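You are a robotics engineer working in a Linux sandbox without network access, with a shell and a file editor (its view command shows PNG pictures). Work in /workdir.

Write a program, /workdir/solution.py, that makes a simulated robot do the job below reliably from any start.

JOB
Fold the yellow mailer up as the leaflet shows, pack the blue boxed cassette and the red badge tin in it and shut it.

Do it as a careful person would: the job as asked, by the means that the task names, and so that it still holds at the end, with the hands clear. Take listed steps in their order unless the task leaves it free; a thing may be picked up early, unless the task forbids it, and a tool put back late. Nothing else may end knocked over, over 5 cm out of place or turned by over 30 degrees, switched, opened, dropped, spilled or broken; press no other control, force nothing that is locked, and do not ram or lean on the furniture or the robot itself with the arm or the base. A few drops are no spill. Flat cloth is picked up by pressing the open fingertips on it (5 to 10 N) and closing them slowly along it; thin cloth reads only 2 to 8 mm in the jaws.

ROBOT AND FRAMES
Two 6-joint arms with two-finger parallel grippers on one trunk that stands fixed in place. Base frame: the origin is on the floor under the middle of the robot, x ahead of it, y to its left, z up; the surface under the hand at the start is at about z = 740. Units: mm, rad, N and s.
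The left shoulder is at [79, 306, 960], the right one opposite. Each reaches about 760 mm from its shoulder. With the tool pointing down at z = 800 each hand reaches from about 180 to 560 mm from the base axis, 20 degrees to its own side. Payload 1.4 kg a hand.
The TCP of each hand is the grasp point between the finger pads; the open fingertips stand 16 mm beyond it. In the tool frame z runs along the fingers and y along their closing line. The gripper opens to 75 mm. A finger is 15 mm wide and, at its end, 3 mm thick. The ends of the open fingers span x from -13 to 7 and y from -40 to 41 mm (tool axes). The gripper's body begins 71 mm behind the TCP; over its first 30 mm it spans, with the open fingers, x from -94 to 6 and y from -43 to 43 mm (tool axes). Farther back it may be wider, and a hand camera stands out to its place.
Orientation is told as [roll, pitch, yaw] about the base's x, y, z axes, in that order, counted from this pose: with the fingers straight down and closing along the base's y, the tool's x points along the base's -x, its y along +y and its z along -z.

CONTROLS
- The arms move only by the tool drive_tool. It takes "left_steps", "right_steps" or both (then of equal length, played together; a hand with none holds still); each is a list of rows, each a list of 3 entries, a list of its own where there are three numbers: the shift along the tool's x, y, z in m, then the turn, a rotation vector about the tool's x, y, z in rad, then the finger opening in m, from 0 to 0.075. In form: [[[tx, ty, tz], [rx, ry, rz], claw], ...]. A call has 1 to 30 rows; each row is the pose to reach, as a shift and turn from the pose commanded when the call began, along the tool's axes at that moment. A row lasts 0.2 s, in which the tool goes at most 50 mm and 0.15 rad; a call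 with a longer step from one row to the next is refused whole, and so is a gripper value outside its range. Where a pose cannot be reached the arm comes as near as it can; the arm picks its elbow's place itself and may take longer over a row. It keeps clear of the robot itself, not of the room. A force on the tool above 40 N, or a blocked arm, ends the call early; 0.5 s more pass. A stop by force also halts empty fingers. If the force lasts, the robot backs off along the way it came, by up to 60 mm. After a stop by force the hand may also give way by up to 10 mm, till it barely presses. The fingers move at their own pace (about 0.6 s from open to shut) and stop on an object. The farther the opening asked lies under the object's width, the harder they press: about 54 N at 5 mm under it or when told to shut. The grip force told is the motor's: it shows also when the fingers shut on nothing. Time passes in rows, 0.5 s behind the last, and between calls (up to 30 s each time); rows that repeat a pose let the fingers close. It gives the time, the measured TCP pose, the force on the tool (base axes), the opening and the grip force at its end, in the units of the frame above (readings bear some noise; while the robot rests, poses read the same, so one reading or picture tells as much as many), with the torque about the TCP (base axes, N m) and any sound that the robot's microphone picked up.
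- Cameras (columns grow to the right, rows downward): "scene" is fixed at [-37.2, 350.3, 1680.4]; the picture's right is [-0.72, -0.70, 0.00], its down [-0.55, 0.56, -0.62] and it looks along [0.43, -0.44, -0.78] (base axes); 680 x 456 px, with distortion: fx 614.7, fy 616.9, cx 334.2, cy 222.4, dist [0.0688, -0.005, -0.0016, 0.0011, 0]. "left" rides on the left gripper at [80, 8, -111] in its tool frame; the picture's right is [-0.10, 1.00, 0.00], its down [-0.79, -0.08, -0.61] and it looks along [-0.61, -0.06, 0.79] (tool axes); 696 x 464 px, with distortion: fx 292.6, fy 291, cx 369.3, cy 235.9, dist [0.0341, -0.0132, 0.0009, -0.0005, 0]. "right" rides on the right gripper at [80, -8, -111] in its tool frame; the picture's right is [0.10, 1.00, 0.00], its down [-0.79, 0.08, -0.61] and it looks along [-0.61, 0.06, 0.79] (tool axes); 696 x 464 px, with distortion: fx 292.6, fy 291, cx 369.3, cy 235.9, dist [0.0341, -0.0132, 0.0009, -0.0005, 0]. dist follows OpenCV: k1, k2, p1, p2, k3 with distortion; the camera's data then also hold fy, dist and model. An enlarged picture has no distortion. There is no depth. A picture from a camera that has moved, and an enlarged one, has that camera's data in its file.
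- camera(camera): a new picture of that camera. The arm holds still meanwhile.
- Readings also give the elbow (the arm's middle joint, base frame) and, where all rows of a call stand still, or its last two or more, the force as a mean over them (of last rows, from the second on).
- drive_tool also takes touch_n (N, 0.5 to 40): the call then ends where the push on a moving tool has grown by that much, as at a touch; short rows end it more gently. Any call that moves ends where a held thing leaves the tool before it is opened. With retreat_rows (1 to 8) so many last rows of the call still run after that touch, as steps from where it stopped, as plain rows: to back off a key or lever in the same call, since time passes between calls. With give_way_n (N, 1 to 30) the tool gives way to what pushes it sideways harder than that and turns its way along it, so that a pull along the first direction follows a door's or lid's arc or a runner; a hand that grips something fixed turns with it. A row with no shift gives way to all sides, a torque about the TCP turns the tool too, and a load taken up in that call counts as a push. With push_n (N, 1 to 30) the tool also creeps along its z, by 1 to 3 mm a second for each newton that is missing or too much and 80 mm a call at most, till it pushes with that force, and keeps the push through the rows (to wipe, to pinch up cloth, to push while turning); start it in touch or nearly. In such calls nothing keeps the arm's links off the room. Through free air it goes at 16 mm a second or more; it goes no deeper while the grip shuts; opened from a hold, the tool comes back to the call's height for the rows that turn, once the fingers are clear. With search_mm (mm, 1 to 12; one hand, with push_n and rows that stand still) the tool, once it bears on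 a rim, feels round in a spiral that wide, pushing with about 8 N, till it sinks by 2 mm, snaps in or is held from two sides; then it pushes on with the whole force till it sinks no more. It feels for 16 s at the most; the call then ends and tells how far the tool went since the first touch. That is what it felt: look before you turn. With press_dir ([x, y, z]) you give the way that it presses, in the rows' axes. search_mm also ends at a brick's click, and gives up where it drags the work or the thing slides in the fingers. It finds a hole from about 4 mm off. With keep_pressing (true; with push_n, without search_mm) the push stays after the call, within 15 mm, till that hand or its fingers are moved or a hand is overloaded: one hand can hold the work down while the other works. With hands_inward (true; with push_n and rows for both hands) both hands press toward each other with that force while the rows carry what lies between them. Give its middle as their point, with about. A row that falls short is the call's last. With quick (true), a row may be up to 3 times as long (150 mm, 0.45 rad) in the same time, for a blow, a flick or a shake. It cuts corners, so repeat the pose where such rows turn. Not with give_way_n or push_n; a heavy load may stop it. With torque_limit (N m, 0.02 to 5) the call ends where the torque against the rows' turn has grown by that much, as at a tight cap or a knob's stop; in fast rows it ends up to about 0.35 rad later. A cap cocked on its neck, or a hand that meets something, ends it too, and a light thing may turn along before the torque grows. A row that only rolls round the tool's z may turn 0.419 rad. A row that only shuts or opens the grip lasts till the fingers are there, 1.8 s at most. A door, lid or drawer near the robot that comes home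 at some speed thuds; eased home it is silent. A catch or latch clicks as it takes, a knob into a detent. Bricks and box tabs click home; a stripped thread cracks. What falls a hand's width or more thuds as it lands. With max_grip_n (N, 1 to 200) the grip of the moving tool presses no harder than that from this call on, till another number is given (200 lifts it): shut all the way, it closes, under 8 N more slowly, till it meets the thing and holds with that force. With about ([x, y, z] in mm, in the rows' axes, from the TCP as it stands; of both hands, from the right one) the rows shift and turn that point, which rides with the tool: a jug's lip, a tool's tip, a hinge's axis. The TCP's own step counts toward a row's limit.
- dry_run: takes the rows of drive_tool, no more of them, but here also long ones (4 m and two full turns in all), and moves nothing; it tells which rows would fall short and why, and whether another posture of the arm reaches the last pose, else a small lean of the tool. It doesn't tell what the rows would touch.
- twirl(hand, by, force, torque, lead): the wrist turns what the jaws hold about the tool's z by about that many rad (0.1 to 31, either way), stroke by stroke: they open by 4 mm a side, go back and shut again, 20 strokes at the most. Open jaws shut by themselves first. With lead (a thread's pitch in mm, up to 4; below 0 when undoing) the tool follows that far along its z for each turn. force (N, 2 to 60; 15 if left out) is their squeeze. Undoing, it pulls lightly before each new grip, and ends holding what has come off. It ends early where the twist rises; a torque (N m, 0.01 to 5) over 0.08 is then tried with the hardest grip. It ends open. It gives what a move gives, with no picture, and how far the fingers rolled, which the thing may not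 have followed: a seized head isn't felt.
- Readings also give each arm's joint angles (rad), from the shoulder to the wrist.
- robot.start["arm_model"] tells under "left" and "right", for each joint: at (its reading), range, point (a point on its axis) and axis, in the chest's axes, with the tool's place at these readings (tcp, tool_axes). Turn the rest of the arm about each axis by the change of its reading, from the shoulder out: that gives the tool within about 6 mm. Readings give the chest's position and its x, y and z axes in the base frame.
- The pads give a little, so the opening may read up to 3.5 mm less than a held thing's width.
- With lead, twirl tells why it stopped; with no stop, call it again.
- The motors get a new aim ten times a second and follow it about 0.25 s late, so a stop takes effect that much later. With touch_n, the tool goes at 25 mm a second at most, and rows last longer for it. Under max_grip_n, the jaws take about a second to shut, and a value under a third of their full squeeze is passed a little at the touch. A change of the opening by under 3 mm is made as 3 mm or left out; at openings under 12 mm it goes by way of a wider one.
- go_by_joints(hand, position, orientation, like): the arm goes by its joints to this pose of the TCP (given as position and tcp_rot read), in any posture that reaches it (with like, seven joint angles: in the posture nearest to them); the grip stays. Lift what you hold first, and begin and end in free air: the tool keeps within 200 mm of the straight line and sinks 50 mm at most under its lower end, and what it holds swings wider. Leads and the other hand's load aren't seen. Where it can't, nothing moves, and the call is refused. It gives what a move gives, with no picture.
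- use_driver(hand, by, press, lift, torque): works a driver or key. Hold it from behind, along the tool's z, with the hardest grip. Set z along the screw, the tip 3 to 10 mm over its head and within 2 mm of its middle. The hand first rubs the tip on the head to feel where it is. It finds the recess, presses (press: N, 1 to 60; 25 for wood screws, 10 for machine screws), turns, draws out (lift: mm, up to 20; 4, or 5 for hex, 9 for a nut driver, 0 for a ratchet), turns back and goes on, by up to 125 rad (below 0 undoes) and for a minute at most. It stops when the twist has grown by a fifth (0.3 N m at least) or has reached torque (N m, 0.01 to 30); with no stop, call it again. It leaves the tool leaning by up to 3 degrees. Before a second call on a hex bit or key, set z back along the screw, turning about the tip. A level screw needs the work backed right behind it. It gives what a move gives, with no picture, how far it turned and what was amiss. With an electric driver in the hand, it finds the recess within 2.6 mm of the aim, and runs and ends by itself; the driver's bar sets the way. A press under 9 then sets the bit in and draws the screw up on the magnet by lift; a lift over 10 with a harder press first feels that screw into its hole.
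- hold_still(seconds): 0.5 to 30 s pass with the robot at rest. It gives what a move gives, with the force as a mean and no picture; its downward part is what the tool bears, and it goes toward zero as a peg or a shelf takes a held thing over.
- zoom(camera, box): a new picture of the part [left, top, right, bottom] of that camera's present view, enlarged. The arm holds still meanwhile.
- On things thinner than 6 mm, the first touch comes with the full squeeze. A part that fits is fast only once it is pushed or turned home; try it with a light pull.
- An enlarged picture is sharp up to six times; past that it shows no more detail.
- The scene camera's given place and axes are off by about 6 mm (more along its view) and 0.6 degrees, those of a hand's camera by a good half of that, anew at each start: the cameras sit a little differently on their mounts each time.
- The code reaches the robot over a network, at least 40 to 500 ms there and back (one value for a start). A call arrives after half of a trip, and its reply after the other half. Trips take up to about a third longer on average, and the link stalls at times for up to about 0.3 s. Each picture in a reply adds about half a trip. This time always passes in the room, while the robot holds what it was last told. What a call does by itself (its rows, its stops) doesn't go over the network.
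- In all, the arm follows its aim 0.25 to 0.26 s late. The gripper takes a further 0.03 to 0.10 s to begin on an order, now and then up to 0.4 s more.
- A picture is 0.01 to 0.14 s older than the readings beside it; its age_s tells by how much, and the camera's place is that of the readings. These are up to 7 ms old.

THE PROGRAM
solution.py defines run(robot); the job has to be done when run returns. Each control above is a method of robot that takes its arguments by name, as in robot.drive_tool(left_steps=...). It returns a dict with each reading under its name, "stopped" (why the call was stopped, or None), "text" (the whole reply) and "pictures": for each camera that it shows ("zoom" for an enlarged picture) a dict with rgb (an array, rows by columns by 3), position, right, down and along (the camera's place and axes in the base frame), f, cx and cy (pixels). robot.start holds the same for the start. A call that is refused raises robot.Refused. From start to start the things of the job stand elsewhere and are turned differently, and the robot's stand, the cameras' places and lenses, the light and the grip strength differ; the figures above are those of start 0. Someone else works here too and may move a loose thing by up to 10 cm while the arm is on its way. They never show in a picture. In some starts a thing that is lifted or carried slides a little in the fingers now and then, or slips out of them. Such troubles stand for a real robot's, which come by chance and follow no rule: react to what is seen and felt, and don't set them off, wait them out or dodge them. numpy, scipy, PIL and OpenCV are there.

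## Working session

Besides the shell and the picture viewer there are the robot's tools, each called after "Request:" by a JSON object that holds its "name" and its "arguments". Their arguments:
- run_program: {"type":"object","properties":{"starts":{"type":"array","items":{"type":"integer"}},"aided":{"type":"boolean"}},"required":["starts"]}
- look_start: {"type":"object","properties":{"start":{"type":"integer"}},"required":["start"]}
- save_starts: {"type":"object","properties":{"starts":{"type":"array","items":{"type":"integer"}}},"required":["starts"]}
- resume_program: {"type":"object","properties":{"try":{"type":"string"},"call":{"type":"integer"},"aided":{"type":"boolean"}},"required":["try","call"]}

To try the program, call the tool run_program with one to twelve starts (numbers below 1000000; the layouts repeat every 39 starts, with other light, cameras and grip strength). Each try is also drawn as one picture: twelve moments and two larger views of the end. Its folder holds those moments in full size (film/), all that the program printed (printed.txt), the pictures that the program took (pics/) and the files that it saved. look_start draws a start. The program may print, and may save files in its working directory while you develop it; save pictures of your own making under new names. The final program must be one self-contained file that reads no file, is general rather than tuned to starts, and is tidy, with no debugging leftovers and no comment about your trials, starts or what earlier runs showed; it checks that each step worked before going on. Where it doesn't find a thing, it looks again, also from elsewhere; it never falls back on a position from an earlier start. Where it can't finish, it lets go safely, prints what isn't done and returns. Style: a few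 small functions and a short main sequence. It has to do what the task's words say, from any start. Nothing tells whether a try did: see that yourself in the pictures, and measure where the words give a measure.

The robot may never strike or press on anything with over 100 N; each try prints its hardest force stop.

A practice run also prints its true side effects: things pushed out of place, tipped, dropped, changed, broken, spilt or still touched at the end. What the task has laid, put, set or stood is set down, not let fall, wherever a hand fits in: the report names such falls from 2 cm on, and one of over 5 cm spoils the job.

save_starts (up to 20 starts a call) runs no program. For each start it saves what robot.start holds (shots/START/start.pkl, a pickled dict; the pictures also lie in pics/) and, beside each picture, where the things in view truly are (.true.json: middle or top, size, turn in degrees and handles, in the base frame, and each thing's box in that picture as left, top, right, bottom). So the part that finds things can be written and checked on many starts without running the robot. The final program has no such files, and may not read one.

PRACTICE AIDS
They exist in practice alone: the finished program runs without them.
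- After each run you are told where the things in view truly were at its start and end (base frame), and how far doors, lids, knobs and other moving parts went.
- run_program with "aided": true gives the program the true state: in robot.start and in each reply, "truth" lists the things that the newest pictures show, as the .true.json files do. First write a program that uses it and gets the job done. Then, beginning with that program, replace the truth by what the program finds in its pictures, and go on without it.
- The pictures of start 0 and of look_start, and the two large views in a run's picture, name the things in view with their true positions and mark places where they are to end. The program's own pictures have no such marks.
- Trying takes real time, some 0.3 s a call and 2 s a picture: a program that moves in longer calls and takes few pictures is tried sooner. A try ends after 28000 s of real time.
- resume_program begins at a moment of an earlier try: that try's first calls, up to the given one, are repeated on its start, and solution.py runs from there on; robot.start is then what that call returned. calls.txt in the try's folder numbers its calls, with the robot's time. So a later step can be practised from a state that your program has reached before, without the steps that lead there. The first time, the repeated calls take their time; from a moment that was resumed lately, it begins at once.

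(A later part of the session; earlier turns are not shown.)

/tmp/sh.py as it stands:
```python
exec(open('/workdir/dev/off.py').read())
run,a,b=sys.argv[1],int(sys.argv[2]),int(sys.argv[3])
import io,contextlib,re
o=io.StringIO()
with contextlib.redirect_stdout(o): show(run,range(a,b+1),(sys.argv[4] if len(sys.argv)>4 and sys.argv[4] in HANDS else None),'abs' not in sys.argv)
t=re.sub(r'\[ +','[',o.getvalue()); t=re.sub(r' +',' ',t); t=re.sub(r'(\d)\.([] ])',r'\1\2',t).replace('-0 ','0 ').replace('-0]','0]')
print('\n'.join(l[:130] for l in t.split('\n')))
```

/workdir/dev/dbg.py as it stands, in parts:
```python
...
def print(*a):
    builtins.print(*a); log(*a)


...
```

```bash
cd /workdir && for r in 063 064 069 071 072; do echo $r $(grep -l "survey:.*pinch_up" runs/${r}_*/log.txt | wc -l) of $(ls -d runs/${r}_* | wc -l); done; ./lg 072:80 "STEP lifting the side" 130 | sed -n 8,26p; python3 /tmp/sh.py 072:80 102 113 right
```

```text
063 2 of 12
064 0 of 12
069 2 of 12
071 2 of 12
072 4 of 12
[89] look r [83] 0s box [325 -101 -87] err [3 5 0]
[100] look r [89] 0s box [317 -106 -84] err [5 5 0] innR 16/18
[103] look r [88] 0s box [318 -107 -84] err [6 4 0]
[114] look r NOT FOUND [14, 20] 1s box [318 -107 -84] err [28 19 -8] innR 20/37!
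[114] PROBLEM the mailer does not look as it should survey:808 < pinch_up:987 < lift_flaps:999 t=166.1
[122] look lr [89] 0s box [293 -122 -75] err [3 4 1] innR 35/37
[129] look r [88] 0s box [293 -122 -75] err [3 5 1]
[135] look r [91] 0s box [328 -128 -75] err [1 7 1]
[139] turn -14.9 at [198.3 53.1 -1.4]
[147] look r [87] 0s box [325 -120 -91] err [5 4 0]
[152] look r [86] 0s box [324 -118 -90] err [4 5 1]
[162] look r [82] 0s box [322 -117 -91] err [3 7 1] innL 19/20
[162] STEP lifting the ends t=237.9
[168] look r [88] 0s box [321 -118 -91] err [2 7 1]
[171] turn -24.7 at [147.7 56 -1.4]
[180] look r [86] 0s box [318 -110 -104] err [6 6 -0]
[184] turn -37.9 at [109.2 114.2 -1.4]
[194] look r [93] 0s box [313 -87 -123] err [4 6 1]
[199] look r [91] 0s box [335 -90 -123] err [3 9 1]
102 r tips [-3 -219 59 -2 -144 61] lead [3 1 0] [1 0 1] F [-4 0 2] 
104 r tips [-2 -217 26 -2 -143 29] lead [2 0 -2] [0 -1 0] F [0 0 2] 
105 r tips [-1 -219 8 -1 -144 11] lead [1 1 -2] [0 0 0] F [-4 2 2] 
106 r tips [-1 -218 7 -1 -143 9] lead [1 0 -1] [0 0 0] F [-4 0 2] 
107 r tips [-2 -218 -1 -2 -143 2] lead [2 0 7] [0 -1 0] F [2 0 22] 20 
108 r tips [-4 -210 -1 -4 -145 1] lead [4 1 7] [0 -1 0] F [2 -1 23] 
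109 r tips [-3 -209 10 -3 -146 1] lead [4 1 8] [0 -1 0] F [0 -2 26] 20 
110 r tips [1 -191 48 -2 -162 8] lead [1 13 6] [4 -3 -3] F [1 2 15] 20 
111 r tips [1 -203 65 -2 -159 6] lead [1 14 12] [3 -2 -2] F [4 2 0] 
112 r tips [0 -227 67 1 -152 64] lead [0 9 23] [1 0 1] F [4 1 -2] 
```

```bash
cd /workdir && sed -n 420,640p solution.py
```

```text
    def edges(self, view, x):
        """Visible edge samples: flat points, their panels, their pixels and their normals there."""
        frames, pose = self.panels(x), view.pose
        points, normals, owner = visible_edges(frames, pose[:3, 3])
        stack = np.array(list(frames.values()))[owner]
        pixels, out, along = (view.project(pose, place(stack, points + d))
                              for d in (0, normals / 2, np.cross(Z, normals) / 2))
        across = (along - pixels) @ [[0, 1], [-1, 0]]
        across *= (np.sign(np.sum(across * (out - pixels), 1)) / (np.linalg.norm(across, axis=1) + 1e-9))[:, None]
        keep = view.shows(pixels) & (sample(view.mask, pixels) == 0)
        return points[keep], owner[keep], pixels[keep], across[keep]

    def slopes(self, view, x, points, owner):
        """How the pixels of these samples move with the state and with the picture's own jitter."""
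        frames, pose = self.panels(x), view.pose
        world = place(np.array(list(frames.values()))[owner], points)
        pixels = view.project(pose, world)
        jac = np.zeros((len(points), 2, len(x) + 6))
        for i in range(19):
            nudged = np.array(list(self.panels(x + 0.1 * (np.arange(len(x)) == i)).values()))
            jac[..., i] = (view.project(pose, place(nudged[owner], points)) - pixels) / 0.1
        for i in range(6):
            jac[..., len(x) + i] = (view.project(pose @ twist(0.1 * np.eye(6)[i]), world) - pixels) / 0.1
        before = inv(self.camera(view, x))
        for i in np.r_[self.MOUNTS[view.camera], self.OFFSETS.get(view.camera, slice(0))]:
            move = before @ self.camera(view, x + 0.1 * (np.arange(len(x)) == i))
            jac[..., i] = jac[..., len(x):] @ np.r_[move[:3, 3], rotvec(move)] / 0.1
        return jac

    def fit(self, views):
        """Corrects the state by the card's edges in these pictures. Gives the samples found and sought, by panel."""
        n = len(self.x)
        prior = np.r_[self.x, np.zeros(6 * len(views))]
        cov = np.diag(np.r_[np.zeros(n), np.tile(self.JITTER, len(views)) ** 2])
        cov[:n, :n] = self.cov
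        state, stiffness = prior.copy(), np.linalg.inv(cov)
        for narrowing in (1, 1, 0.7, 0.5, 0.3, 0.2, 0.1, 0.05, 0, 0):
            samples = []
            for k, view in enumerate(views):
                own = slice(n + 6 * k, n + 6 * k + 6)
                view.pose = self.camera(view, state[:n]) @ twist(state[own])
                points, owner, pixels, across = self.edges(view, state[:n])
                if not len(points):
                    continue
                slope = np.einsum('ni,nij->nj', across, self.slopes(view, state[:n], points, owner))
                jac = np.zeros((len(points), len(state)))
                jac[:, :n], jac[:, own] = slope[:, :n], slope[:, n:]
                scale = np.linalg.norm(slope[:, n:n + 2], axis=1)
                reach = np.clip(3 * narrowing * np.sqrt(np.sum(jac @ cov * jac, 1)), 2 + scale, 50)
                offset, hit = find_edges(view, pixels, across, reach)
                faint = sample(self.covered(view, state[:n]), pixels + 3 * across) > 0
                samples.append((jac, offset, reach, 1 + scale, owner, hit, faint))
            if not samples:
                return np.zeros((len(NAMES), 2))
            jac, offset, reach, noise, owner, hit, faint = map(np.concatenate, zip(*samples))
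            step = np.zeros(len(state))
            for tolerance in (1, 0.5, 0.3, 0.3, 0.3):
                weight = hit / (1 + ((offset - jac @ step) / (tolerance * reach)) ** 2) ** 2
                weight /= noise ** 2 + (0.5 * reach * (narrowing > 0)) ** 2
                information = stiffness + jac.T * weight @ jac
                step = np.linalg.solve(information, jac.T * weight @ offset - stiffness @ (state - prior))
            state += step
        self.x, self.cov = state[:n], np.linalg.inv(information)[:n, :n]
        good = hit & (abs(offset - jac @ step) < 0.7 * noise)
        return np.transpose([np.bincount(owner, w, len(NAMES)) for w in (good, np.where(faint & ~good, 0.4, 1))])

    def likeness(self, view, x):
        """How well a picture bears out a state: edges count for it, blank edges and faces that are not yellow against."""
        _, _, pixels, across = self.edges(view, x)
        strength = edge_strength(view, pixels, across, (-2, 2)).max(1) if len(pixels) else np.zeros(0)
        faces = view.project(view.pose, place(np.array(list(self.panels(x).values()))[CARD_OWNER], CARD_POINTS))
        return np.sum(np.clip(strength / 0.12, 0, 1) - 0.5) - 1.5 * sample(view.bare, faces[view.shows(faces)]).sum()

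    def scan(self, views, name, expected):
        """The angle of a crease that the pictures bear out best, if that is clearly not the present one."""
        index = 2 + NAMES.index(name)
        angles = np.r_[self.x[index], np.arange(*SCANS[name if isinstance(name, str) else name[0]])]
        scores = [sum(self.likeness(v, np.where(np.arange(len(self.x)) == index, a, self.x)) for v in views) for a in angles]
        return angles[np.argmax(scores - np.minimum(abs(angles - expected) / 8, 4) + 3 * (angles == angles[0]))]

    def adjust(self, views):
        """Fits the pictures, trying other angles for doubtful creases whose edges are missing. Gives the share found."""
        guess, cov = self.x.copy(), self.cov.copy()
        counts = self.fit(views)
        changed = False
        for index, name in enumerate(NAMES[1:], 3):
            good, total = counts[BRANCHES[name]].sum(0)
            if name in self.unsure and good < 0.8 * total and counts[:, 0].sum() > 0.5 * counts[:, 1].sum():
                angle = self.scan(views, name, guess[index])
                if abs(angle - self.x[index]) > 4:
                    guess[index], self.x[index], changed = angle, angle, True
        if changed:
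            self.x, self.cov = guess, cov
            counts = self.fit(views)
        return counts[:, 0].sum() / max(counts[:, 1].sum(), 60)

    def locate(self, views):
        """Finds the mailer in pictures: as expected, else folded as when last seen, else farther off."""
        self.drift()
        prior, cov, results = self.x.copy(), self.cov.copy(), []
        guesses = [prior[self.FOLDS]] + ([self.seen] if abs(self.seen - prior[self.FOLDS]).max() > 12 else [])
        for reach, folds in [(reach, folds) for reach in (0, 120) for folds in guesses]:
            self.x, self.cov = prior.copy(), cov.copy()
            self.x[self.FOLDS] = folds
            if reach:
                self.search(views, reach, 40)
            share = self.adjust(views)
            if share > 0.6:
                results.append((sum(self.likeness(v, self.x) for v in views) - 6 * len(results), self.x, self.cov))
            if share > 0.8:
                break
        _, self.x, self.cov = max(results, key=lambda result: result[0], default=(0, prior, cov))
        if results:
            self.seen, self.unsure = self.x[self.FOLDS].copy(), set()
        return bool(results)

    def search(self, views, reach, turned):
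        """Seeks the mailer's place within reach (mm, degrees) by where the pictures are yellow."""
        frames = folded(shift(z=TABLE + HALF_CARD), self.x[self.FOLDS])
        points = place(np.array(list(frames.values()))[CARD_OWNER], CARD_POINTS)
        maps = []
        for view in views:
            pose = self.camera(view)
            votes = np.where(view.yellow > 0.3, 1.0, -1.0) * (view.mask == 0)
            votes[[0, -1]] = votes[:, [0, -1]] = 0
            maps.append((view, pose, cv2.blur(votes, (5, 5))))
        best = self.x[:3]
        for spans, steps in (((reach, reach, turned), (20, 20, 10)), ((20, 20, 10), (5, 5, 2.5))):
            xs, ys, yaws = (b + np.arange(-(a // s), a // s + 1) * s for b, a, s in zip(best, spans, steps))
            places = np.array([(x, y, 0) for x in xs for y in ys])
            scores = np.array([sum(sample(votes, view.project(pose, places[:, None] + carry(turn(Z, yaw), points))).sum(1)
                                   for view, pose, votes in maps) for yaw in yaws])
            i, k = np.unravel_index(scores.argmax(), scores.shape)
            best = np.r_[places[k, :2], yaws[i]]
        self.cov[:3], self.cov[:, :3] = 0, 0
        self.doubt(np.arange(3), (10, 10, 3), best)

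    def fit_fingertips(self, view):
        """Corrects a hand camera's mount by where it sees the open fingertips. Tells whether it saw both."""
        tips = np.array([(6.5, s * (view.gaps[view.camera] / 2 + 1.5), 15.3) for s in (-1, 1)])
        mount = self.MOUNTS[view.camera]

        def pixels(x):
            return view.project(self.lens[view.camera] @ twist(x[mount]), tips).ravel()
        seen = [fingertip(view, guess) for guess in pixels(self.x).reshape(2, 2)]
        if any(p is None for p in seen):
            return False
        return self.correct(pixels, np.ravel(seen), 0.7)

    def touched(self, hand, joints, gap, height):
        """Corrects an arm's errors by the height at which its fingertips bear on something."""
        ends = np.concatenate([finger[:4] for finger in hand_hulls(gap)[:2]])
        self.correct(lambda x: carry(self.tool(hand, joints, x), ends)[:, 2].min(keepdims=True), height, 0.8)

    def correct(self, predict, seen, noise):
        """Takes in a measurement unless it is implausible."""
        now = predict(self.x)
        jac = np.transpose([(predict(self.x + 0.1 * e) - now) / 0.1 for e in np.eye(len(self.x))])
        error, spread = seen - now, jac @ self.cov @ jac.T + noise ** 2 * np.eye(len(now))
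        if error @ np.linalg.solve(spread, error) > 25:
            return False
        gain = self.cov @ jac.T @ np.linalg.inv(spread)
        self.x, self.cov = self.x + gain @ error, self.cov - gain @ jac @ self.cov
        return True


def fingertip(view, guess):
    """The apex of the dark finger that points up the picture near guess, or None."""
    u, v = np.round(guess).astype(int) - 30
    patch = cv2.resize(view.rgb[v:v + 70, u:u + 60, 0], None, fx=4, fy=4, interpolation=cv2.INTER_CUBIC)
    ground, finger = np.median(patch[:60]), np.percentile(patch[-30:], 8)
    _, labels = cv2.connectedComponents((patch < (ground + finger) / 2).astype(np.uint8))
    blob = labels == np.bincount(labels[-1][labels[-1] > 0], minlength=2).argmax()
    rows, columns = np.nonzero(blob)
    if finger > 0.6 * ground or not len(rows) or not 0 < rows.min() < 230 or not 40 < blob[rows.min() + 40].sum() < 88:
        return None
    return u + columns[rows < rows.min() + 10].mean() / 4 - 0.375, v + rows.min() / 4 - 0.5


# ---------------------------------------------------------------- tin and cassette in pictures

SHAPES = {'tin': {'flat': np.array([(*polar(25, a), z) for a in range(0, 360, 15) for z in (1, 18)])},
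          'cassette': {'upright': block((-8.5, 8.5), (-54.5, 54.5), (17, 78)),
                       'flat': block((-35, 35), (-54.5, 54.5), (16, 17))}}


def find_thing(world, view, name, height=TABLE):
    """The best match of a thing's outline with a patch of its colour: overlap, how it lies, and its frame."""
    pose, best = world.camera(view), (0, None, None)
    mask = cv2.morphologyEx(view.coloured[name].astype(np.uint8), cv2.MORPH_CLOSE, np.ones((7, 7), np.uint8))
    for contour in cv2.findContours(mask, cv2.RETR_EXTERNAL, cv2.CHAIN_APPROX_SIMPLE)[0]:
        patch = cv2.convexHull(contour).astype(np.float32)
        ray = pose[:3, :3] @ np.r_[(patch.mean((0, 1)) - view.centre) / view.focal, 1]
        for posture, shape in SHAPES[name].items():
            guess = pose[:3, 3] + ray * (height + shape[:, 2].mean() - pose[2, 3]) / min(ray[2], -0.01)
            if cv2.contourArea(contour) < 60 or not (170 < guess[0] < 720 and abs(guess[1]) < 750):
                continue

            def mismatch(p):
                pixels = view.project(pose, carry(shift(p[0], p[1], height) @ turn(Z, p[2]), shape))
                outline = cv2.convexHull(pixels.astype(np.float32))
                common = cv2.intersectConvexConvex(outline, patch)[0]
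                return -common / (cv2.contourArea(outline) + cv2.contourArea(patch) - common)
            first = np.array(min(((*guess[:2], yaw) for yaw in range(-90, 90, 15)), key=mismatch))
            fit = minimize(mismatch, first, method='Nelder-Mead', tol=0.05,
                           options={'initial_simplex': first + 8 * np.eye(4, 3, -1)})
            if -fit.fun > best[0]:
                best = -fit.fun, posture, shift(*fit.x[:2], height) @ turn(Z, fit.x[2] if name == 'cassette' else 0)
    return best


# ---------------------------------------------------------------- moving and looking

HANDS = ('left', 'right')
SIDE = {'left': 1, 'right': -1}
OTHER = {'left': 'right', 'right': 'left'}


def pose_at(spot, hand, point, lean=0, pitch=0, yaw=0, finger=0):
    """The tool pose with the fingertips at a point (ahead, to the hand's own side, up) from spot.
```

```bash
cd /workdir && wc -l solution.py && python3 -c "import ast;ast.parse(open('solution.py').read());print('ok')" && grep -n "truly\|truth\|trace(\|open(\|import " solution.py | head -30; python3 -m pyflakes solution.py 2>&1 | head
```

```text
1750 solution.py
ok
6:import cv2
7:import numpy as np
8:from scipy.ndimage import map_coordinates
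9:from scipy.optimize import minimize
10:from scipy.spatial.transform import Rotation
383:        """Where a tool truly is at these readings."""
676:        """The joint readings at which the tool truly has this pose."""
python3.13: No module named pyflakes
```

Request:
{"name": "run_program", "arguments": {"starts": [20,21,22,23,24,25,26,27,28,29,30,31], "aided": false}}

```text
start 20: the program ran to its end; ended at 100 s after 56 calls; force stops 0; side effects: none; picture: runs/073_start20/film.png
truly, at the start (base frame, mm): yellow mailer middle [469.0, -95.0, 741.0], turned -80.0 degrees; blue boxed cassette middle [525.0, 244.0, 783.0], turned -90.0 degrees; yellow mailer inside top [473.0, -95.0, 743.0], turned -80.0 degrees; red badge tin middle [519.0, -387.0, 749.0], turned 164.0 degrees; yellow mailer front wall middle [386.0, -110.0, 741.0], turned to 0.0 degrees (shut 90.0, open 0.0); yellow mailer right front ear middle [406.0, -212.0, 741.0], turned to -0.0 degrees (shut 90.0, open 0.0); yellow mailer left front ear middle [369.0, -8.0, 741.0], turned to -0.0 degrees (shut 90.0, open 0.0); yellow mailer right outer wall middle [489.0, -208.0, 741.0], turned to -0.0 degrees (shut 90.0, open 0.0); yellow mailer right wall top middle [495.0, -241.0, 741.0], turned to 0.0 degrees (shut 90.0, open 0.0); yellow mailer left outer wall middle [449.0, 17.0, 741.0], turned to -0.0 degrees (shut 90.0, open 0.0); yellow mailer right inner wall middle [501.0, -274.0, 741.0], turned to 0.0 degrees (shut 90.0, open 0.0); yellow mailer left wall top middle [443.0, 50.0, 741.0], turned to 0.0 degrees (shut 90.0, open 0.0); yellow mailer back wall middle [553.0, -80.0, 741.0], turned to -0.0 degrees (shut 90.0, open 0.0); yellow mailer right back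 ear middle [569.0, -183.0, 741.0], turned to 0.0 degrees (shut 90.0, open 0.0); yellow mailer left inner wall middle [437.0, 83.0, 741.0], turned to 0.0 degrees (shut 90.0, open 0.0); cassette stand middle [525.0, 244.0, 750.0], turned -90.0 degrees
truly, at the end (base frame, mm): yellow mailer middle [469.0, -95.0, 741.0], turned -80.0 degrees; blue boxed cassette middle [525.0, 244.0, 783.0], turned -90.0 degrees; yellow mailer inside top [473.0, -95.0, 743.0], turned -80.0 degrees; red badge tin middle [519.0, -387.0, 749.0], turned 164.0 degrees; yellow mailer front wall middle [386.0, -110.0, 741.0], turned to 0.0 degrees (shut 90.0, open 0.0); yellow mailer left front ear middle [369.0, -8.0, 741.0], turned to -0.0 degrees (shut 90.0, open 0.0); yellow mailer right front ear middle [406.0, -212.0, 741.0], turned to -0.0 degrees (shut 90.0, open 0.0); yellow mailer left outer wall middle [449.0, 17.0, 741.0], turned to -0.0 degrees (shut 90.0, open 0.0); yellow mailer left wall top middle [443.0, 50.0, 741.0], turned to 0.0 degrees (shut 90.0, open 0.0); yellow mailer left inner wall middle [437.0, 83.0, 741.0], turned to 0.0 degrees (shut 90.0, open 0.0); yellow mailer right outer wall middle [489.0, -208.0, 741.0], turned to -0.0 degrees (shut 90.0, open 0.0); yellow mailer right wall top middle [495.0, -241.0, 741.0], turned to 0.0 degrees (shut 90.0, open 0.0); yellow mailer right inner wall middle [501.0, -274.0, 741.0], turned to 0.0 degrees (shut 90.0, open 0.0); yellow mailer back wall middle [553.0, -80.0, 741.0], turned to -0.0 degrees (shut 90.0, open 0.0); yellow mailer left back ear middle [533.0, 21.0, 741.0], turned to 0.0 degrees (shut 90.0, open 0.0); yellow mailer right back ear middle [569.0, -183.0, 741.0], turned to 0.0 degrees (shut 90.0,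 open 0.0)
truly, parts that move: yellow mailer front wall turns from 90 (shut) to 0 (open) degrees: 0 at the start, 0 to 0 on the way, 0 at the end; yellow mailer right front ear turns from 90 (shut) to 0 (open) degrees: -0 at the start, -0 to -0 on the way, -0 at the end; yellow mailer left front ear turns from 90 (shut) to 0 (open) degrees: -0 at the start, -0 to -0 on the way, -0 at the end; yellow mailer right outer wall turns from 90 (shut) to 0 (open) degrees: -0 at the start, -0 to -0 on the way, -0 at the end; yellow mailer right wall top turns from 90 (shut) to 0 (open) degrees: 0 at the start, 0 to 0 on the way, 0 at the end; yellow mailer left outer wall turns from 90 (shut) to 0 (open) degrees: -0 at the start, -0 to -0 on the way, -0 at the end; yellow mailer right inner wall turns from 90 (shut) to 0 (open) degrees: 0 at the start, 0 to 0 on the way, 0 at the end; yellow mailer left wall top turns from 90 (shut) to 0 (open) degrees: 0 at the start, 0 to 0 on the way, 0 at the end
Stopped: the left hand cannot reach [451.  39. 882.]. Not done: finding the things, making room, lifting the side strips, lifting the ends, raising the back wall, raising the front wall, turning the mailer, turning in the left ears, turning in the right ears, rolling the right wall, rolling the left wall, moving the box, packing the cassette, packing the tin, moving the box to the middle, bending the left wing, bending the right wing, shutting the lid

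start 21: the program ran to its end; ended at 1303 s after 664 calls; force stops 1, the hardest at 40 N; side effects: none; picture: runs/073_start21/film.png
truly, at the start (base frame, mm): yellow mailer middle [351.0, -12.0, 741.0], turned -36.0 degrees; blue boxed cassette middle [450.0, 334.0, 783.0], turned -93.0 degrees; yellow mailer inside top [353.0, -8.0, 743.0], turned -36.0 degrees; red badge tin middle [360.0, -277.0, 749.0], turned -160.0 degrees; yellow mailer right front ear middle [387.0, -140.0, 741.0], turned to -0.0 degrees (shut 90.0, open 0.0); yellow mailer front wall middle [302.0, -80.0, 741.0], turned to 0.0 degrees (shut 90.0, open 0.0); yellow mailer left back ear middle [315.0, 116.0, 741.0], turned to 0.0 degrees (shut 90.0, open 0.0); yellow mailer right outer wall middle [444.0, -78.0, 741.0], turned to -0.0 degrees (shut 90.0, open 0.0); yellow mailer right wall top middle [471.0, -98.0, 741.0], turned to 0.0 degrees (shut 90.0, open 0.0); yellow mailer left outer wall middle [258.0, 55.0, 741.0], turned to -0.0 degrees (shut 90.0, open 0.0); yellow mailer left wall top middle [231.0, 74.0, 741.0], turned to -0.0 degrees (shut 90.0, open 0.0); yellow mailer right inner wall middle [498.0, -117.0, 741.0], turned to 0.0 degrees (shut 90.0, open 0.0); yellow mailer left lid wing middle [372.0, 180.0, 741.0], turned to 0.0 degrees (shut 90.0, open 0.0); yellow mailer back wall middle [400.0, 57.0, 741.0], turned to -0.0 degrees (shut 90.0, open 0.0); yellow mailer left inner wall middle [204.0, 94.0, 741.0], turned to -0.0 degrees (shut 90.0, open 0.0); yellow mailer lid middle [448.0, 125.0, 741.0], turned to -0.0 degrees (shut 90.0, open 0.0)
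truly, at the end (base frame, mm): yellow mailer right wall top middle [372.0, -81.0, 803.0], turned to 86.9 degrees (shut 90.0, open 0.0); yellow mailer left wall top middle [374.0, 79.0, 803.0], turned to 85.6 degrees (shut 90.0, open 0.0); yellow mailer right outer wall middle [372.0, -85.0, 772.0], turned to 89.6 degrees (shut 90.0, open 0.0); yellow mailer left outer wall middle [374.0, 83.0, 772.0], turned to 89.6 degrees (shut 90.0, open 0.0); yellow mailer right inner wall middle [372.0, -77.0, 773.0], turned to 92.4 degrees (shut 90.0, open 0.0); yellow mailer right lid wing middle [373.0, -71.0, 778.0], turned to 96.2 degrees (shut 90.0, open 0.0); yellow mailer left inner wall middle [374.0, 75.0, 773.0], turned to 93.7 degrees (shut 90.0, open 0.0); yellow mailer left lid wing middle [375.0, 69.0, 778.0], turned to 96.1 degrees (shut 90.0, open 0.0); yellow mailer lid middle [373.0, -1.0, 800.0], turned to 91.3 degrees (shut 90.0, open 0.0); yellow mailer front wall middle [319.0, 0.0, 772.0], turned to 89.2 degrees (shut 90.0, open 0.0); yellow mailer tuck flap middle [322.0, 0.0, 771.0], turned to 88.3 degrees (shut 90.0, open 0.0); yellow mailer back wall middle [426.0, -2.0, 772.0], turned to 91.2 degrees (shut 90.0, open 0.0); cassette stand middle [452.0, 333.0, 750.0], turned -93.0 degrees
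truly, parts that move: yellow mailer right front ear turns from 90 (shut) to 0 (open) degrees: -0 at the start, -27.9 to 157.9 on the way, 89.5 at the end; yellow mailer front wall turns from 90 (shut) to 0 (open) degrees: 0 at the start, 0 to 146.6 on the way, 89.2 at the end; yellow mailer left back ear turns from 90 (shut) to 0 (open) degrees: 0 at the start, -41.1 to 149.5 on the way, 89.5 at the end; yellow mailer right outer wall turns from 90 (shut) to 0 (open) degrees: -0 at the start, -0.1 to 90.7 on the way, 89.6 at the end; yellow mailer right wall top turns from 90 (shut) to 0 (open) degrees: 0 at the start, -0.4 to 98.4 on the way, 86.9 at the end; yellow mailer left outer wall turns from 90 (shut) to 0 (open) degrees: -0 at the start, -0.1 to 90.7 on the way, 89.6 at the end; yellow mailer left wall top turns from 90 (shut) to 0 (open) degrees: -0 at the start, -0.7 to 98.5 on the way, 85.6 at the end; yellow mailer right inner wall turns from 90 (shut) to 0 (open) degrees: 0 at the start, 0 to 106.8 on the way, 92.4 at the end

start 22: the program ran to its end; ended at 1163 s after 608 calls; force stops 0; side effects: none; picture: runs/073_start22/film.png
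truly, at the start (base frame, mm): yellow mailer middle [356.0, 80.0, 741.0], turned -65.0 degrees; blue boxed cassette middle [430.0, 365.0, 783.0], turned -93.0 degrees; yellow mailer inside top [359.0, 81.0, 743.0], turned -65.0 degrees; red badge tin middle [390.0, -293.0, 749.0], turned -166.0 degrees; yellow mailer right front ear middle [324.0, -49.0, 741.0], turned to -0.0 degrees (shut 90.0, open 0.0); yellow mailer right outer wall middle [404.0, -23.0, 741.0], turned to -0.0 degrees (shut 90.0, open 0.0); yellow mailer right wall top middle [418.0, -54.0, 741.0], turned to 0.0 degrees (shut 90.0, open 0.0); yellow mailer right inner wall middle [432.0, -84.0, 741.0], turned to 0.0 degrees (shut 90.0, open 0.0); yellow mailer front wall middle [279.0, 44.0, 741.0], turned to 0.0 degrees (shut 90.0, open 0.0); yellow mailer right back ear middle [475.0, 21.0, 741.0], turned to 0.0 degrees (shut 90.0, open 0.0); yellow mailer back wall middle [432.0, 116.0, 741.0], turned to -0.0 degrees (shut 90.0, open 0.0); yellow mailer left front ear middle [236.0, 139.0, 741.0], turned to -0.0 degrees (shut 90.0, open 0.0); yellow mailer left outer wall middle [307.0, 183.0, 741.0], turned to -0.0 degrees (shut 90.0, open 0.0); yellow mailer right lid wing middle [548.0, 65.0, 741.0], turned to 0.0 degrees (shut 90.0, open 0.0); yellow mailer left wall top middle [293.0, 214.0, 741.0], turned to 0.0 degrees (shut 90.0, open 0.0); yellow mailer left back ear middle [387.0, 209.0, 741.0], turned to 0.0 degrees (shut 90.0, open 0.0)
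truly, at the end (base frame, mm): yellow mailer left wall top middle [372.0, 81.0, 803.0], turned to 88.2 degrees (shut 90.0, open 0.0); yellow mailer right wall top middle [367.0, -79.0, 803.0], turned to 88.8 degrees (shut 90.0, open 0.0); yellow mailer left outer wall middle [372.0, 85.0, 772.0], turned to 89.6 degrees (shut 90.0, open 0.0); yellow mailer left inner wall middle [372.0, 78.0, 773.0], turned to 91.5 degrees (shut 90.0, open 0.0); yellow mailer right outer wall middle [367.0, -82.0, 772.0], turned to 89.5 degrees (shut 90.0, open 0.0); yellow mailer left lid wing middle [372.0, 71.0, 778.0], turned to 96.2 degrees (shut 90.0, open 0.0); yellow mailer right inner wall middle [367.0, -75.0, 773.0], turned to 90.5 degrees (shut 90.0, open 0.0); yellow mailer right lid wing middle [369.0, -68.0, 778.0], turned to 96.2 degrees (shut 90.0, open 0.0); yellow mailer lid middle [370.0, 1.0, 800.0], turned to 91.3 degrees (shut 90.0, open 0.0); yellow mailer front wall middle [315.0, 3.0, 772.0], turned to 89.2 degrees (shut 90.0, open 0.0); yellow mailer tuck flap middle [318.0, 3.0, 771.0], turned to 88.3 degrees (shut 90.0, open 0.0); yellow mailer back wall middle [423.0, 0.0, 772.0], turned to 91.2 degrees (shut 90.0, open 0.0); cassette stand middle [433.0, 365.0, 750.0], turned -93.0 degrees
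truly, parts that move: yellow mailer right front ear turns from 90 (shut) to 0 (open) degrees: -0 at the start, -24.7 to 157 on the way, 89.5 at the end; yellow mailer right outer wall turns from 90 (shut) to 0 (open) degrees: -0 at the start, -0.1 to 90.7 on the way, 89.5 at the end; yellow mailer right wall top turns from 90 (shut) to 0 (open) degrees: 0 at the start, -0.8 to 98.7 on the way, 88.8 at the end; yellow mailer right inner wall turns from 90 (shut) to 0 (open) degrees: 0 at the start, 0 to 101.7 on the way, 90.5 at the end; yellow mailer front wall turns from 90 (shut) to 0 (open) degrees: 0 at the start, 0 to 145.3 on the way, 89.2 at the end; yellow mailer right back ear turns from 90 (shut) to 0 (open) degrees: 0 at the start, -54.8 to 156 on the way, 89.5 at the end; yellow mailer back wall turns from 90 (shut) to 0 (open) degrees: -0 at the start, -0 to 154 on the way, 91.2 at the end; yellow mailer left front ear turns from 90 (shut) to 0 (open) degrees: -0 at the start, -24.7 to 157.3 on the way, 89.5 at the end

start 23: the program ran to its end; ended at 1362 s after 680 calls; force stops 0; side effects: none; picture: runs/073_start23/film.png
truly, at the start (base frame, mm): yellow mailer middle [382.0, -60.0, 741.0], turned -65.0 degrees; blue boxed cassette middle [457.0, 204.0, 783.0], turned -91.0 degrees; yellow mailer inside top [385.0, -59.0, 743.0], turned -65.0 degrees; red badge tin middle [435.0, -437.0, 749.0], turned -165.0 degrees; yellow mailer left wall top middle [318.0, 73.0, 741.0], turned to 0.0 degrees (shut 90.0, open 0.0); yellow mailer left outer wall middle [333.0, 43.0, 741.0], turned to -0.0 degrees (shut 90.0, open 0.0); yellow mailer right front ear middle [351.0, -190.0, 741.0], turned to -0.0 degrees (shut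 90.0, open 0.0); yellow mailer left inner wall middle [304.0, 103.0, 741.0], turned to 0.0 degrees (shut 90.0, open 0.0); yellow mailer left back ear middle [412.0, 69.0, 741.0], turned to 0.0 degrees (shut 90.0, open 0.0); yellow mailer left front ear middle [262.0, -2.0, 741.0], turned to -0.0 degrees (shut 90.0, open 0.0); yellow mailer right outer wall middle [431.0, -163.0, 741.0], turned to -0.0 degrees (shut 90.0, open 0.0); yellow mailer right wall top middle [445.0, -194.0, 741.0], turned to 0.0 degrees (shut 90.0, open 0.0); yellow mailer front wall middle [306.0, -96.0, 741.0], turned to 0.0 degrees (shut 90.0, open 0.0); yellow mailer right inner wall middle [460.0, -224.0, 741.0], turned to 0.0 degrees (shut 90.0, open 0.0); yellow mailer back wall middle [458.0, -24.0, 741.0], turned to -0.0 degrees (shut 90.0, open 0.0); yellow mailer left lid wing middle [493.0, 97.0, 741.0], turned to 0.0 degrees (shut 90.0, open 0.0)
truly, at the end (base frame, mm): yellow mailer right wall top middle [382.0, -76.0, 803.0], turned to 88.8 degrees (shut 90.0, open 0.0); yellow mailer left wall top middle [376.0, 84.0, 802.0], turned to 91.7 degrees (shut 90.0, open 0.0); yellow mailer left outer wall middle [376.0, 87.0, 772.0], turned to 89.6 degrees (shut 90.0, open 0.0); yellow mailer right outer wall middle [382.0, -80.0, 772.0], turned to 89.5 degrees (shut 90.0, open 0.0); yellow mailer right inner wall middle [382.0, -73.0, 773.0], turned to 90.5 degrees (shut 90.0, open 0.0); yellow mailer left inner wall middle [376.0, 80.0, 772.0], turned to 87.6 degrees (shut 90.0, open 0.0); yellow mailer left lid wing middle [377.0, 73.0, 778.0], turned to 96.2 degrees (shut 90.0, open 0.0); yellow mailer right lid wing middle [382.0, -65.0, 778.0], turned to 98.3 degrees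 (shut 90.0, open 0.0); cassette stand middle [459.0, 204.0, 750.0], turned -91.0 degrees; yellow mailer lid middle [379.0, 4.0, 800.0], turned to 91.3 degrees (shut 90.0, open 0.0); yellow mailer front wall middle [324.0, 2.0, 772.0], turned to 89.2 degrees (shut 90.0, open 0.0); yellow mailer tuck flap middle [327.0, 2.0, 771.0], turned to 88.2 degrees (shut 90.0, open 0.0); yellow mailer back wall middle [432.0, 6.0, 772.0], turned to 91.2 degrees (shut 90.0, open 0.0)
truly, parts that move: yellow mailer left wall top turns from 90 (shut) to 0 (open) degrees: 0 at the start, -0.6 to 98.4 on the way, 91.7 at the end; yellow mailer left outer wall turns from 90 (shut) to 0 (open) degrees: -0 at the start, -0.1 to 90.7 on the way, 89.6 at the end; yellow mailer right front ear turns from 90 (shut) to 0 (open) degrees: -0 at the start, -26.9 to 153.9 on the way, 89.5 at the end; yellow mailer left inner wall turns from 90 (shut) to 0 (open) degrees: 0 at the start, 0 to 110 on the way, 87.6 at the end; yellow mailer left back ear turns from 90 (shut) to 0 (open) degrees: 0 at the start, -56.5 to 153.4 on the way, 89.5 at the end; yellow mailer left front ear turns from 90 (shut) to 0 (open) degrees: -0 at the start, -26.9 to 156.9 on the way, 89.5 at the end; yellow mailer right outer wall turns from 90 (shut) to 0 (open) degrees: -0 at the start, -0.2 to 90.7 on the way, 89.5 at the end; yellow mailer right wall top turns from 90 (shut) to 0 (open) degrees: 0 at the start, -0.9 to 98.8 on the way, 88.8 at the end

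start 24: the program ran to its end; ended at 1120 s after 617 calls; force stops 0; side effects: none; picture: runs/073_start24/film.png
truly, at the start (base frame, mm): yellow mailer middle [274.0, 66.0, 741.0], turned -81.0 degrees; blue boxed cassette middle [363.0, 383.0, 783.0], turned -92.0 degrees; yellow mailer inside top [278.0, 66.0, 743.0], turned -81.0 degrees; red badge tin middle [346.0, -272.0, 749.0], turned -171.0 degrees; yellow mailer right wall top middle [298.0, -80.0, 741.0], turned to 0.0 degrees (shut 90.0, open 0.0); yellow mailer right inner wall middle [303.0, -113.0, 741.0], turned to 0.0 degrees (shut 90.0, open 0.0); yellow mailer right outer wall middle [292.0, -47.0, 741.0], turned to -0.0 degrees (shut 90.0, open 0.0); yellow mailer left back ear middle [339.0, 181.0, 741.0], turned to 0.0 degrees (shut 90.0, open 0.0); yellow mailer right back ear middle [373.0, -23.0, 741.0], turned to 0.0 degrees (shut 90.0, open 0.0); yellow mailer left lid wing middle [424.0, 186.0, 741.0], turned to 0.0 degrees (shut 90.0, open 0.0); yellow mailer left wall top middle [249.0, 211.0, 741.0], turned to 0.0 degrees (shut 90.0, open 0.0); yellow mailer left inner wall middle [244.0, 244.0, 741.0], turned to 0.0 degrees (shut 90.0, open 0.0); yellow mailer left outer wall middle [255.0, 178.0, 741.0], turned to -0.0 degrees (shut 90.0, open 0.0); yellow mailer right front ear middle [209.0, -50.0, 741.0], turned to -0.0 degrees (shut 90.0, open 0.0); yellow mailer right lid wing middle [455.0, 0.0, 741.0], turned to 0.0 degrees (shut 90.0, open 0.0); cassette stand middle [363.0, 383.0, 750.0], turned -92.0 degrees
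truly, at the end (base frame, mm): yellow mailer middle [387.0, 6.0, 741.0], turned -89.0 degrees; yellow mailer left wall top middle [386.0, 86.0, 803.0], turned to 81.9 degrees (shut 90.0, open 0.0); yellow mailer right wall top middle [388.0, -74.0, 803.0], turned to 84.2 degrees (shut 90.0, open 0.0); yellow mailer left outer wall middle [386.0, 90.0, 772.0], turned to 89.6 degrees (shut 90.0, open 0.0); yellow mailer right outer wall middle [388.0, -77.0, 772.0], turned to 89.6 degrees (shut 90.0, open 0.0); yellow mailer left inner wall middle [386.0, 83.0, 773.0], turned to 97.4 degrees (shut 90.0, open 0.0); yellow mailer left lid wing middle [387.0, 76.0, 778.0], turned to 96.0 degrees (shut 90.0, open 0.0); yellow mailer right inner wall middle [388.0, -70.0, 773.0], turned to 95.1 degrees (shut 90.0, open 0.0); yellow mailer right lid wing middle [389.0, -63.0, 778.0], turned to 96.1 degrees (shut 90.0, open 0.0); yellow mailer lid middle [387.0, 6.0, 800.0], turned to 91.3 degrees (shut 90.0, open 0.0); yellow mailer front wall middle [333.0, 5.0, 772.0], turned to 89.2 degrees (shut 90.0, open 0.0); yellow mailer tuck flap middle [336.0, 5.0, 771.0], turned to 88.3 degrees (shut 90.0, open 0.0); yellow mailer back wall middle [440.0, 7.0, 772.0], turned to 91.2 degrees (shut 90.0, open 0.0); cassette stand middle [365.0, 383.0, 750.0], turned -92.0 degrees; mailer leaflet middle [748.0, 25.0, 873.0], turned -104.0 degrees
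truly, parts that move: yellow mailer right wall top turns from 90 (shut) to 0 (open) degrees: 0 at the start, -0.8 to 98.4 on the way, 84.2 at the end; yellow mailer right inner wall turns from 90 (shut) to 0 (open) degrees: 0 at the start, 0 to 102 on the way, 95.1 at the end; yellow mailer right outer wall turns from 90 (shut) to 0 (open) degrees: -0 at the start, -0.1 to 90.7 on the way, 89.6 at the end; yellow mailer left back ear turns from 90 (shut) to 0 (open) degrees: 0 at the start, -55.1 to 150.9 on the way, 89.5 at the end; yellow mailer right back ear turns from 90 (shut) to 0 (open) degrees: 0 at the start, -55.1 to 151.9 on the way, 89.5 at the end; yellow mailer left lid wing turns from 90 (shut) to 0 (open) degrees: 0 at the start, 0 to 160.9 on the way, 96 at the end; yellow mailer left wall top turns from 90 (shut) to 0 (open) degrees: 0 at the start, -0.5 to 99 on the way, 81.9 at the end; yellow mailer left inner wall turns from 90 (shut) to 0 (open) degrees: 0 at the start, -0.1 to 107.2 on the way, 97.4 at the end

start 25: the program ran to its end; ended at 1381 s after 657 calls; force stops 0; side effects: none; picture: runs/073_start25/film.png
truly, at the start (base frame, mm): yellow mailer middle [329.0, -99.0, 741.0], turned -85.0 degrees; blue boxed cassette middle [396.0, 200.0, 783.0], turned -88.0 degrees; yellow mailer inside top [333.0, -98.0, 743.0], turned -85.0 degrees; red badge tin middle [367.0, -422.0, 749.0], turned 164.0 degrees; yellow mailer right inner wall middle [345.0, -279.0, 741.0], turned to 0.0 degrees (shut 90.0, open 0.0); yellow mailer left outer wall middle [319.0, 15.0, 741.0], turned to -0.0 degrees (shut 90.0, open 0.0); yellow mailer left wall top middle [315.0, 49.0, 741.0], turned to 0.0 degrees (shut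 90.0, open 0.0); yellow mailer left front ear middle [237.0, -3.0, 741.0], turned to -0.0 degrees (shut 90.0, open 0.0); yellow mailer right wall top middle [342.0, -246.0, 741.0], turned to 0.0 degrees (shut 90.0, open 0.0); yellow mailer left inner wall middle [312.0, 82.0, 741.0], turned to 0.0 degrees (shut 90.0, open 0.0); yellow mailer right outer wall middle [339.0, -212.0, 741.0], turned to -0.0 degrees (shut 90.0, open 0.0); yellow mailer right front ear middle [255.0, -209.0, 741.0], turned to -0.0 degrees (shut 90.0, open 0.0); yellow mailer left back ear middle [402.0, 12.0, 741.0], turned to 0.0 degrees (shut 90.0, open 0.0); yellow mailer front wall middle [245.0, -106.0, 741.0], turned to 0.0 degrees (shut 90.0, open 0.0); yellow mailer right back ear middle [421.0, -194.0, 741.0], turned to 0.0 degrees (shut 90.0, open 0.0); yellow mailer back wall middle [413.0, -91.0, 741.0], turned to -0.0 degrees (shut 90.0, open 0.0)
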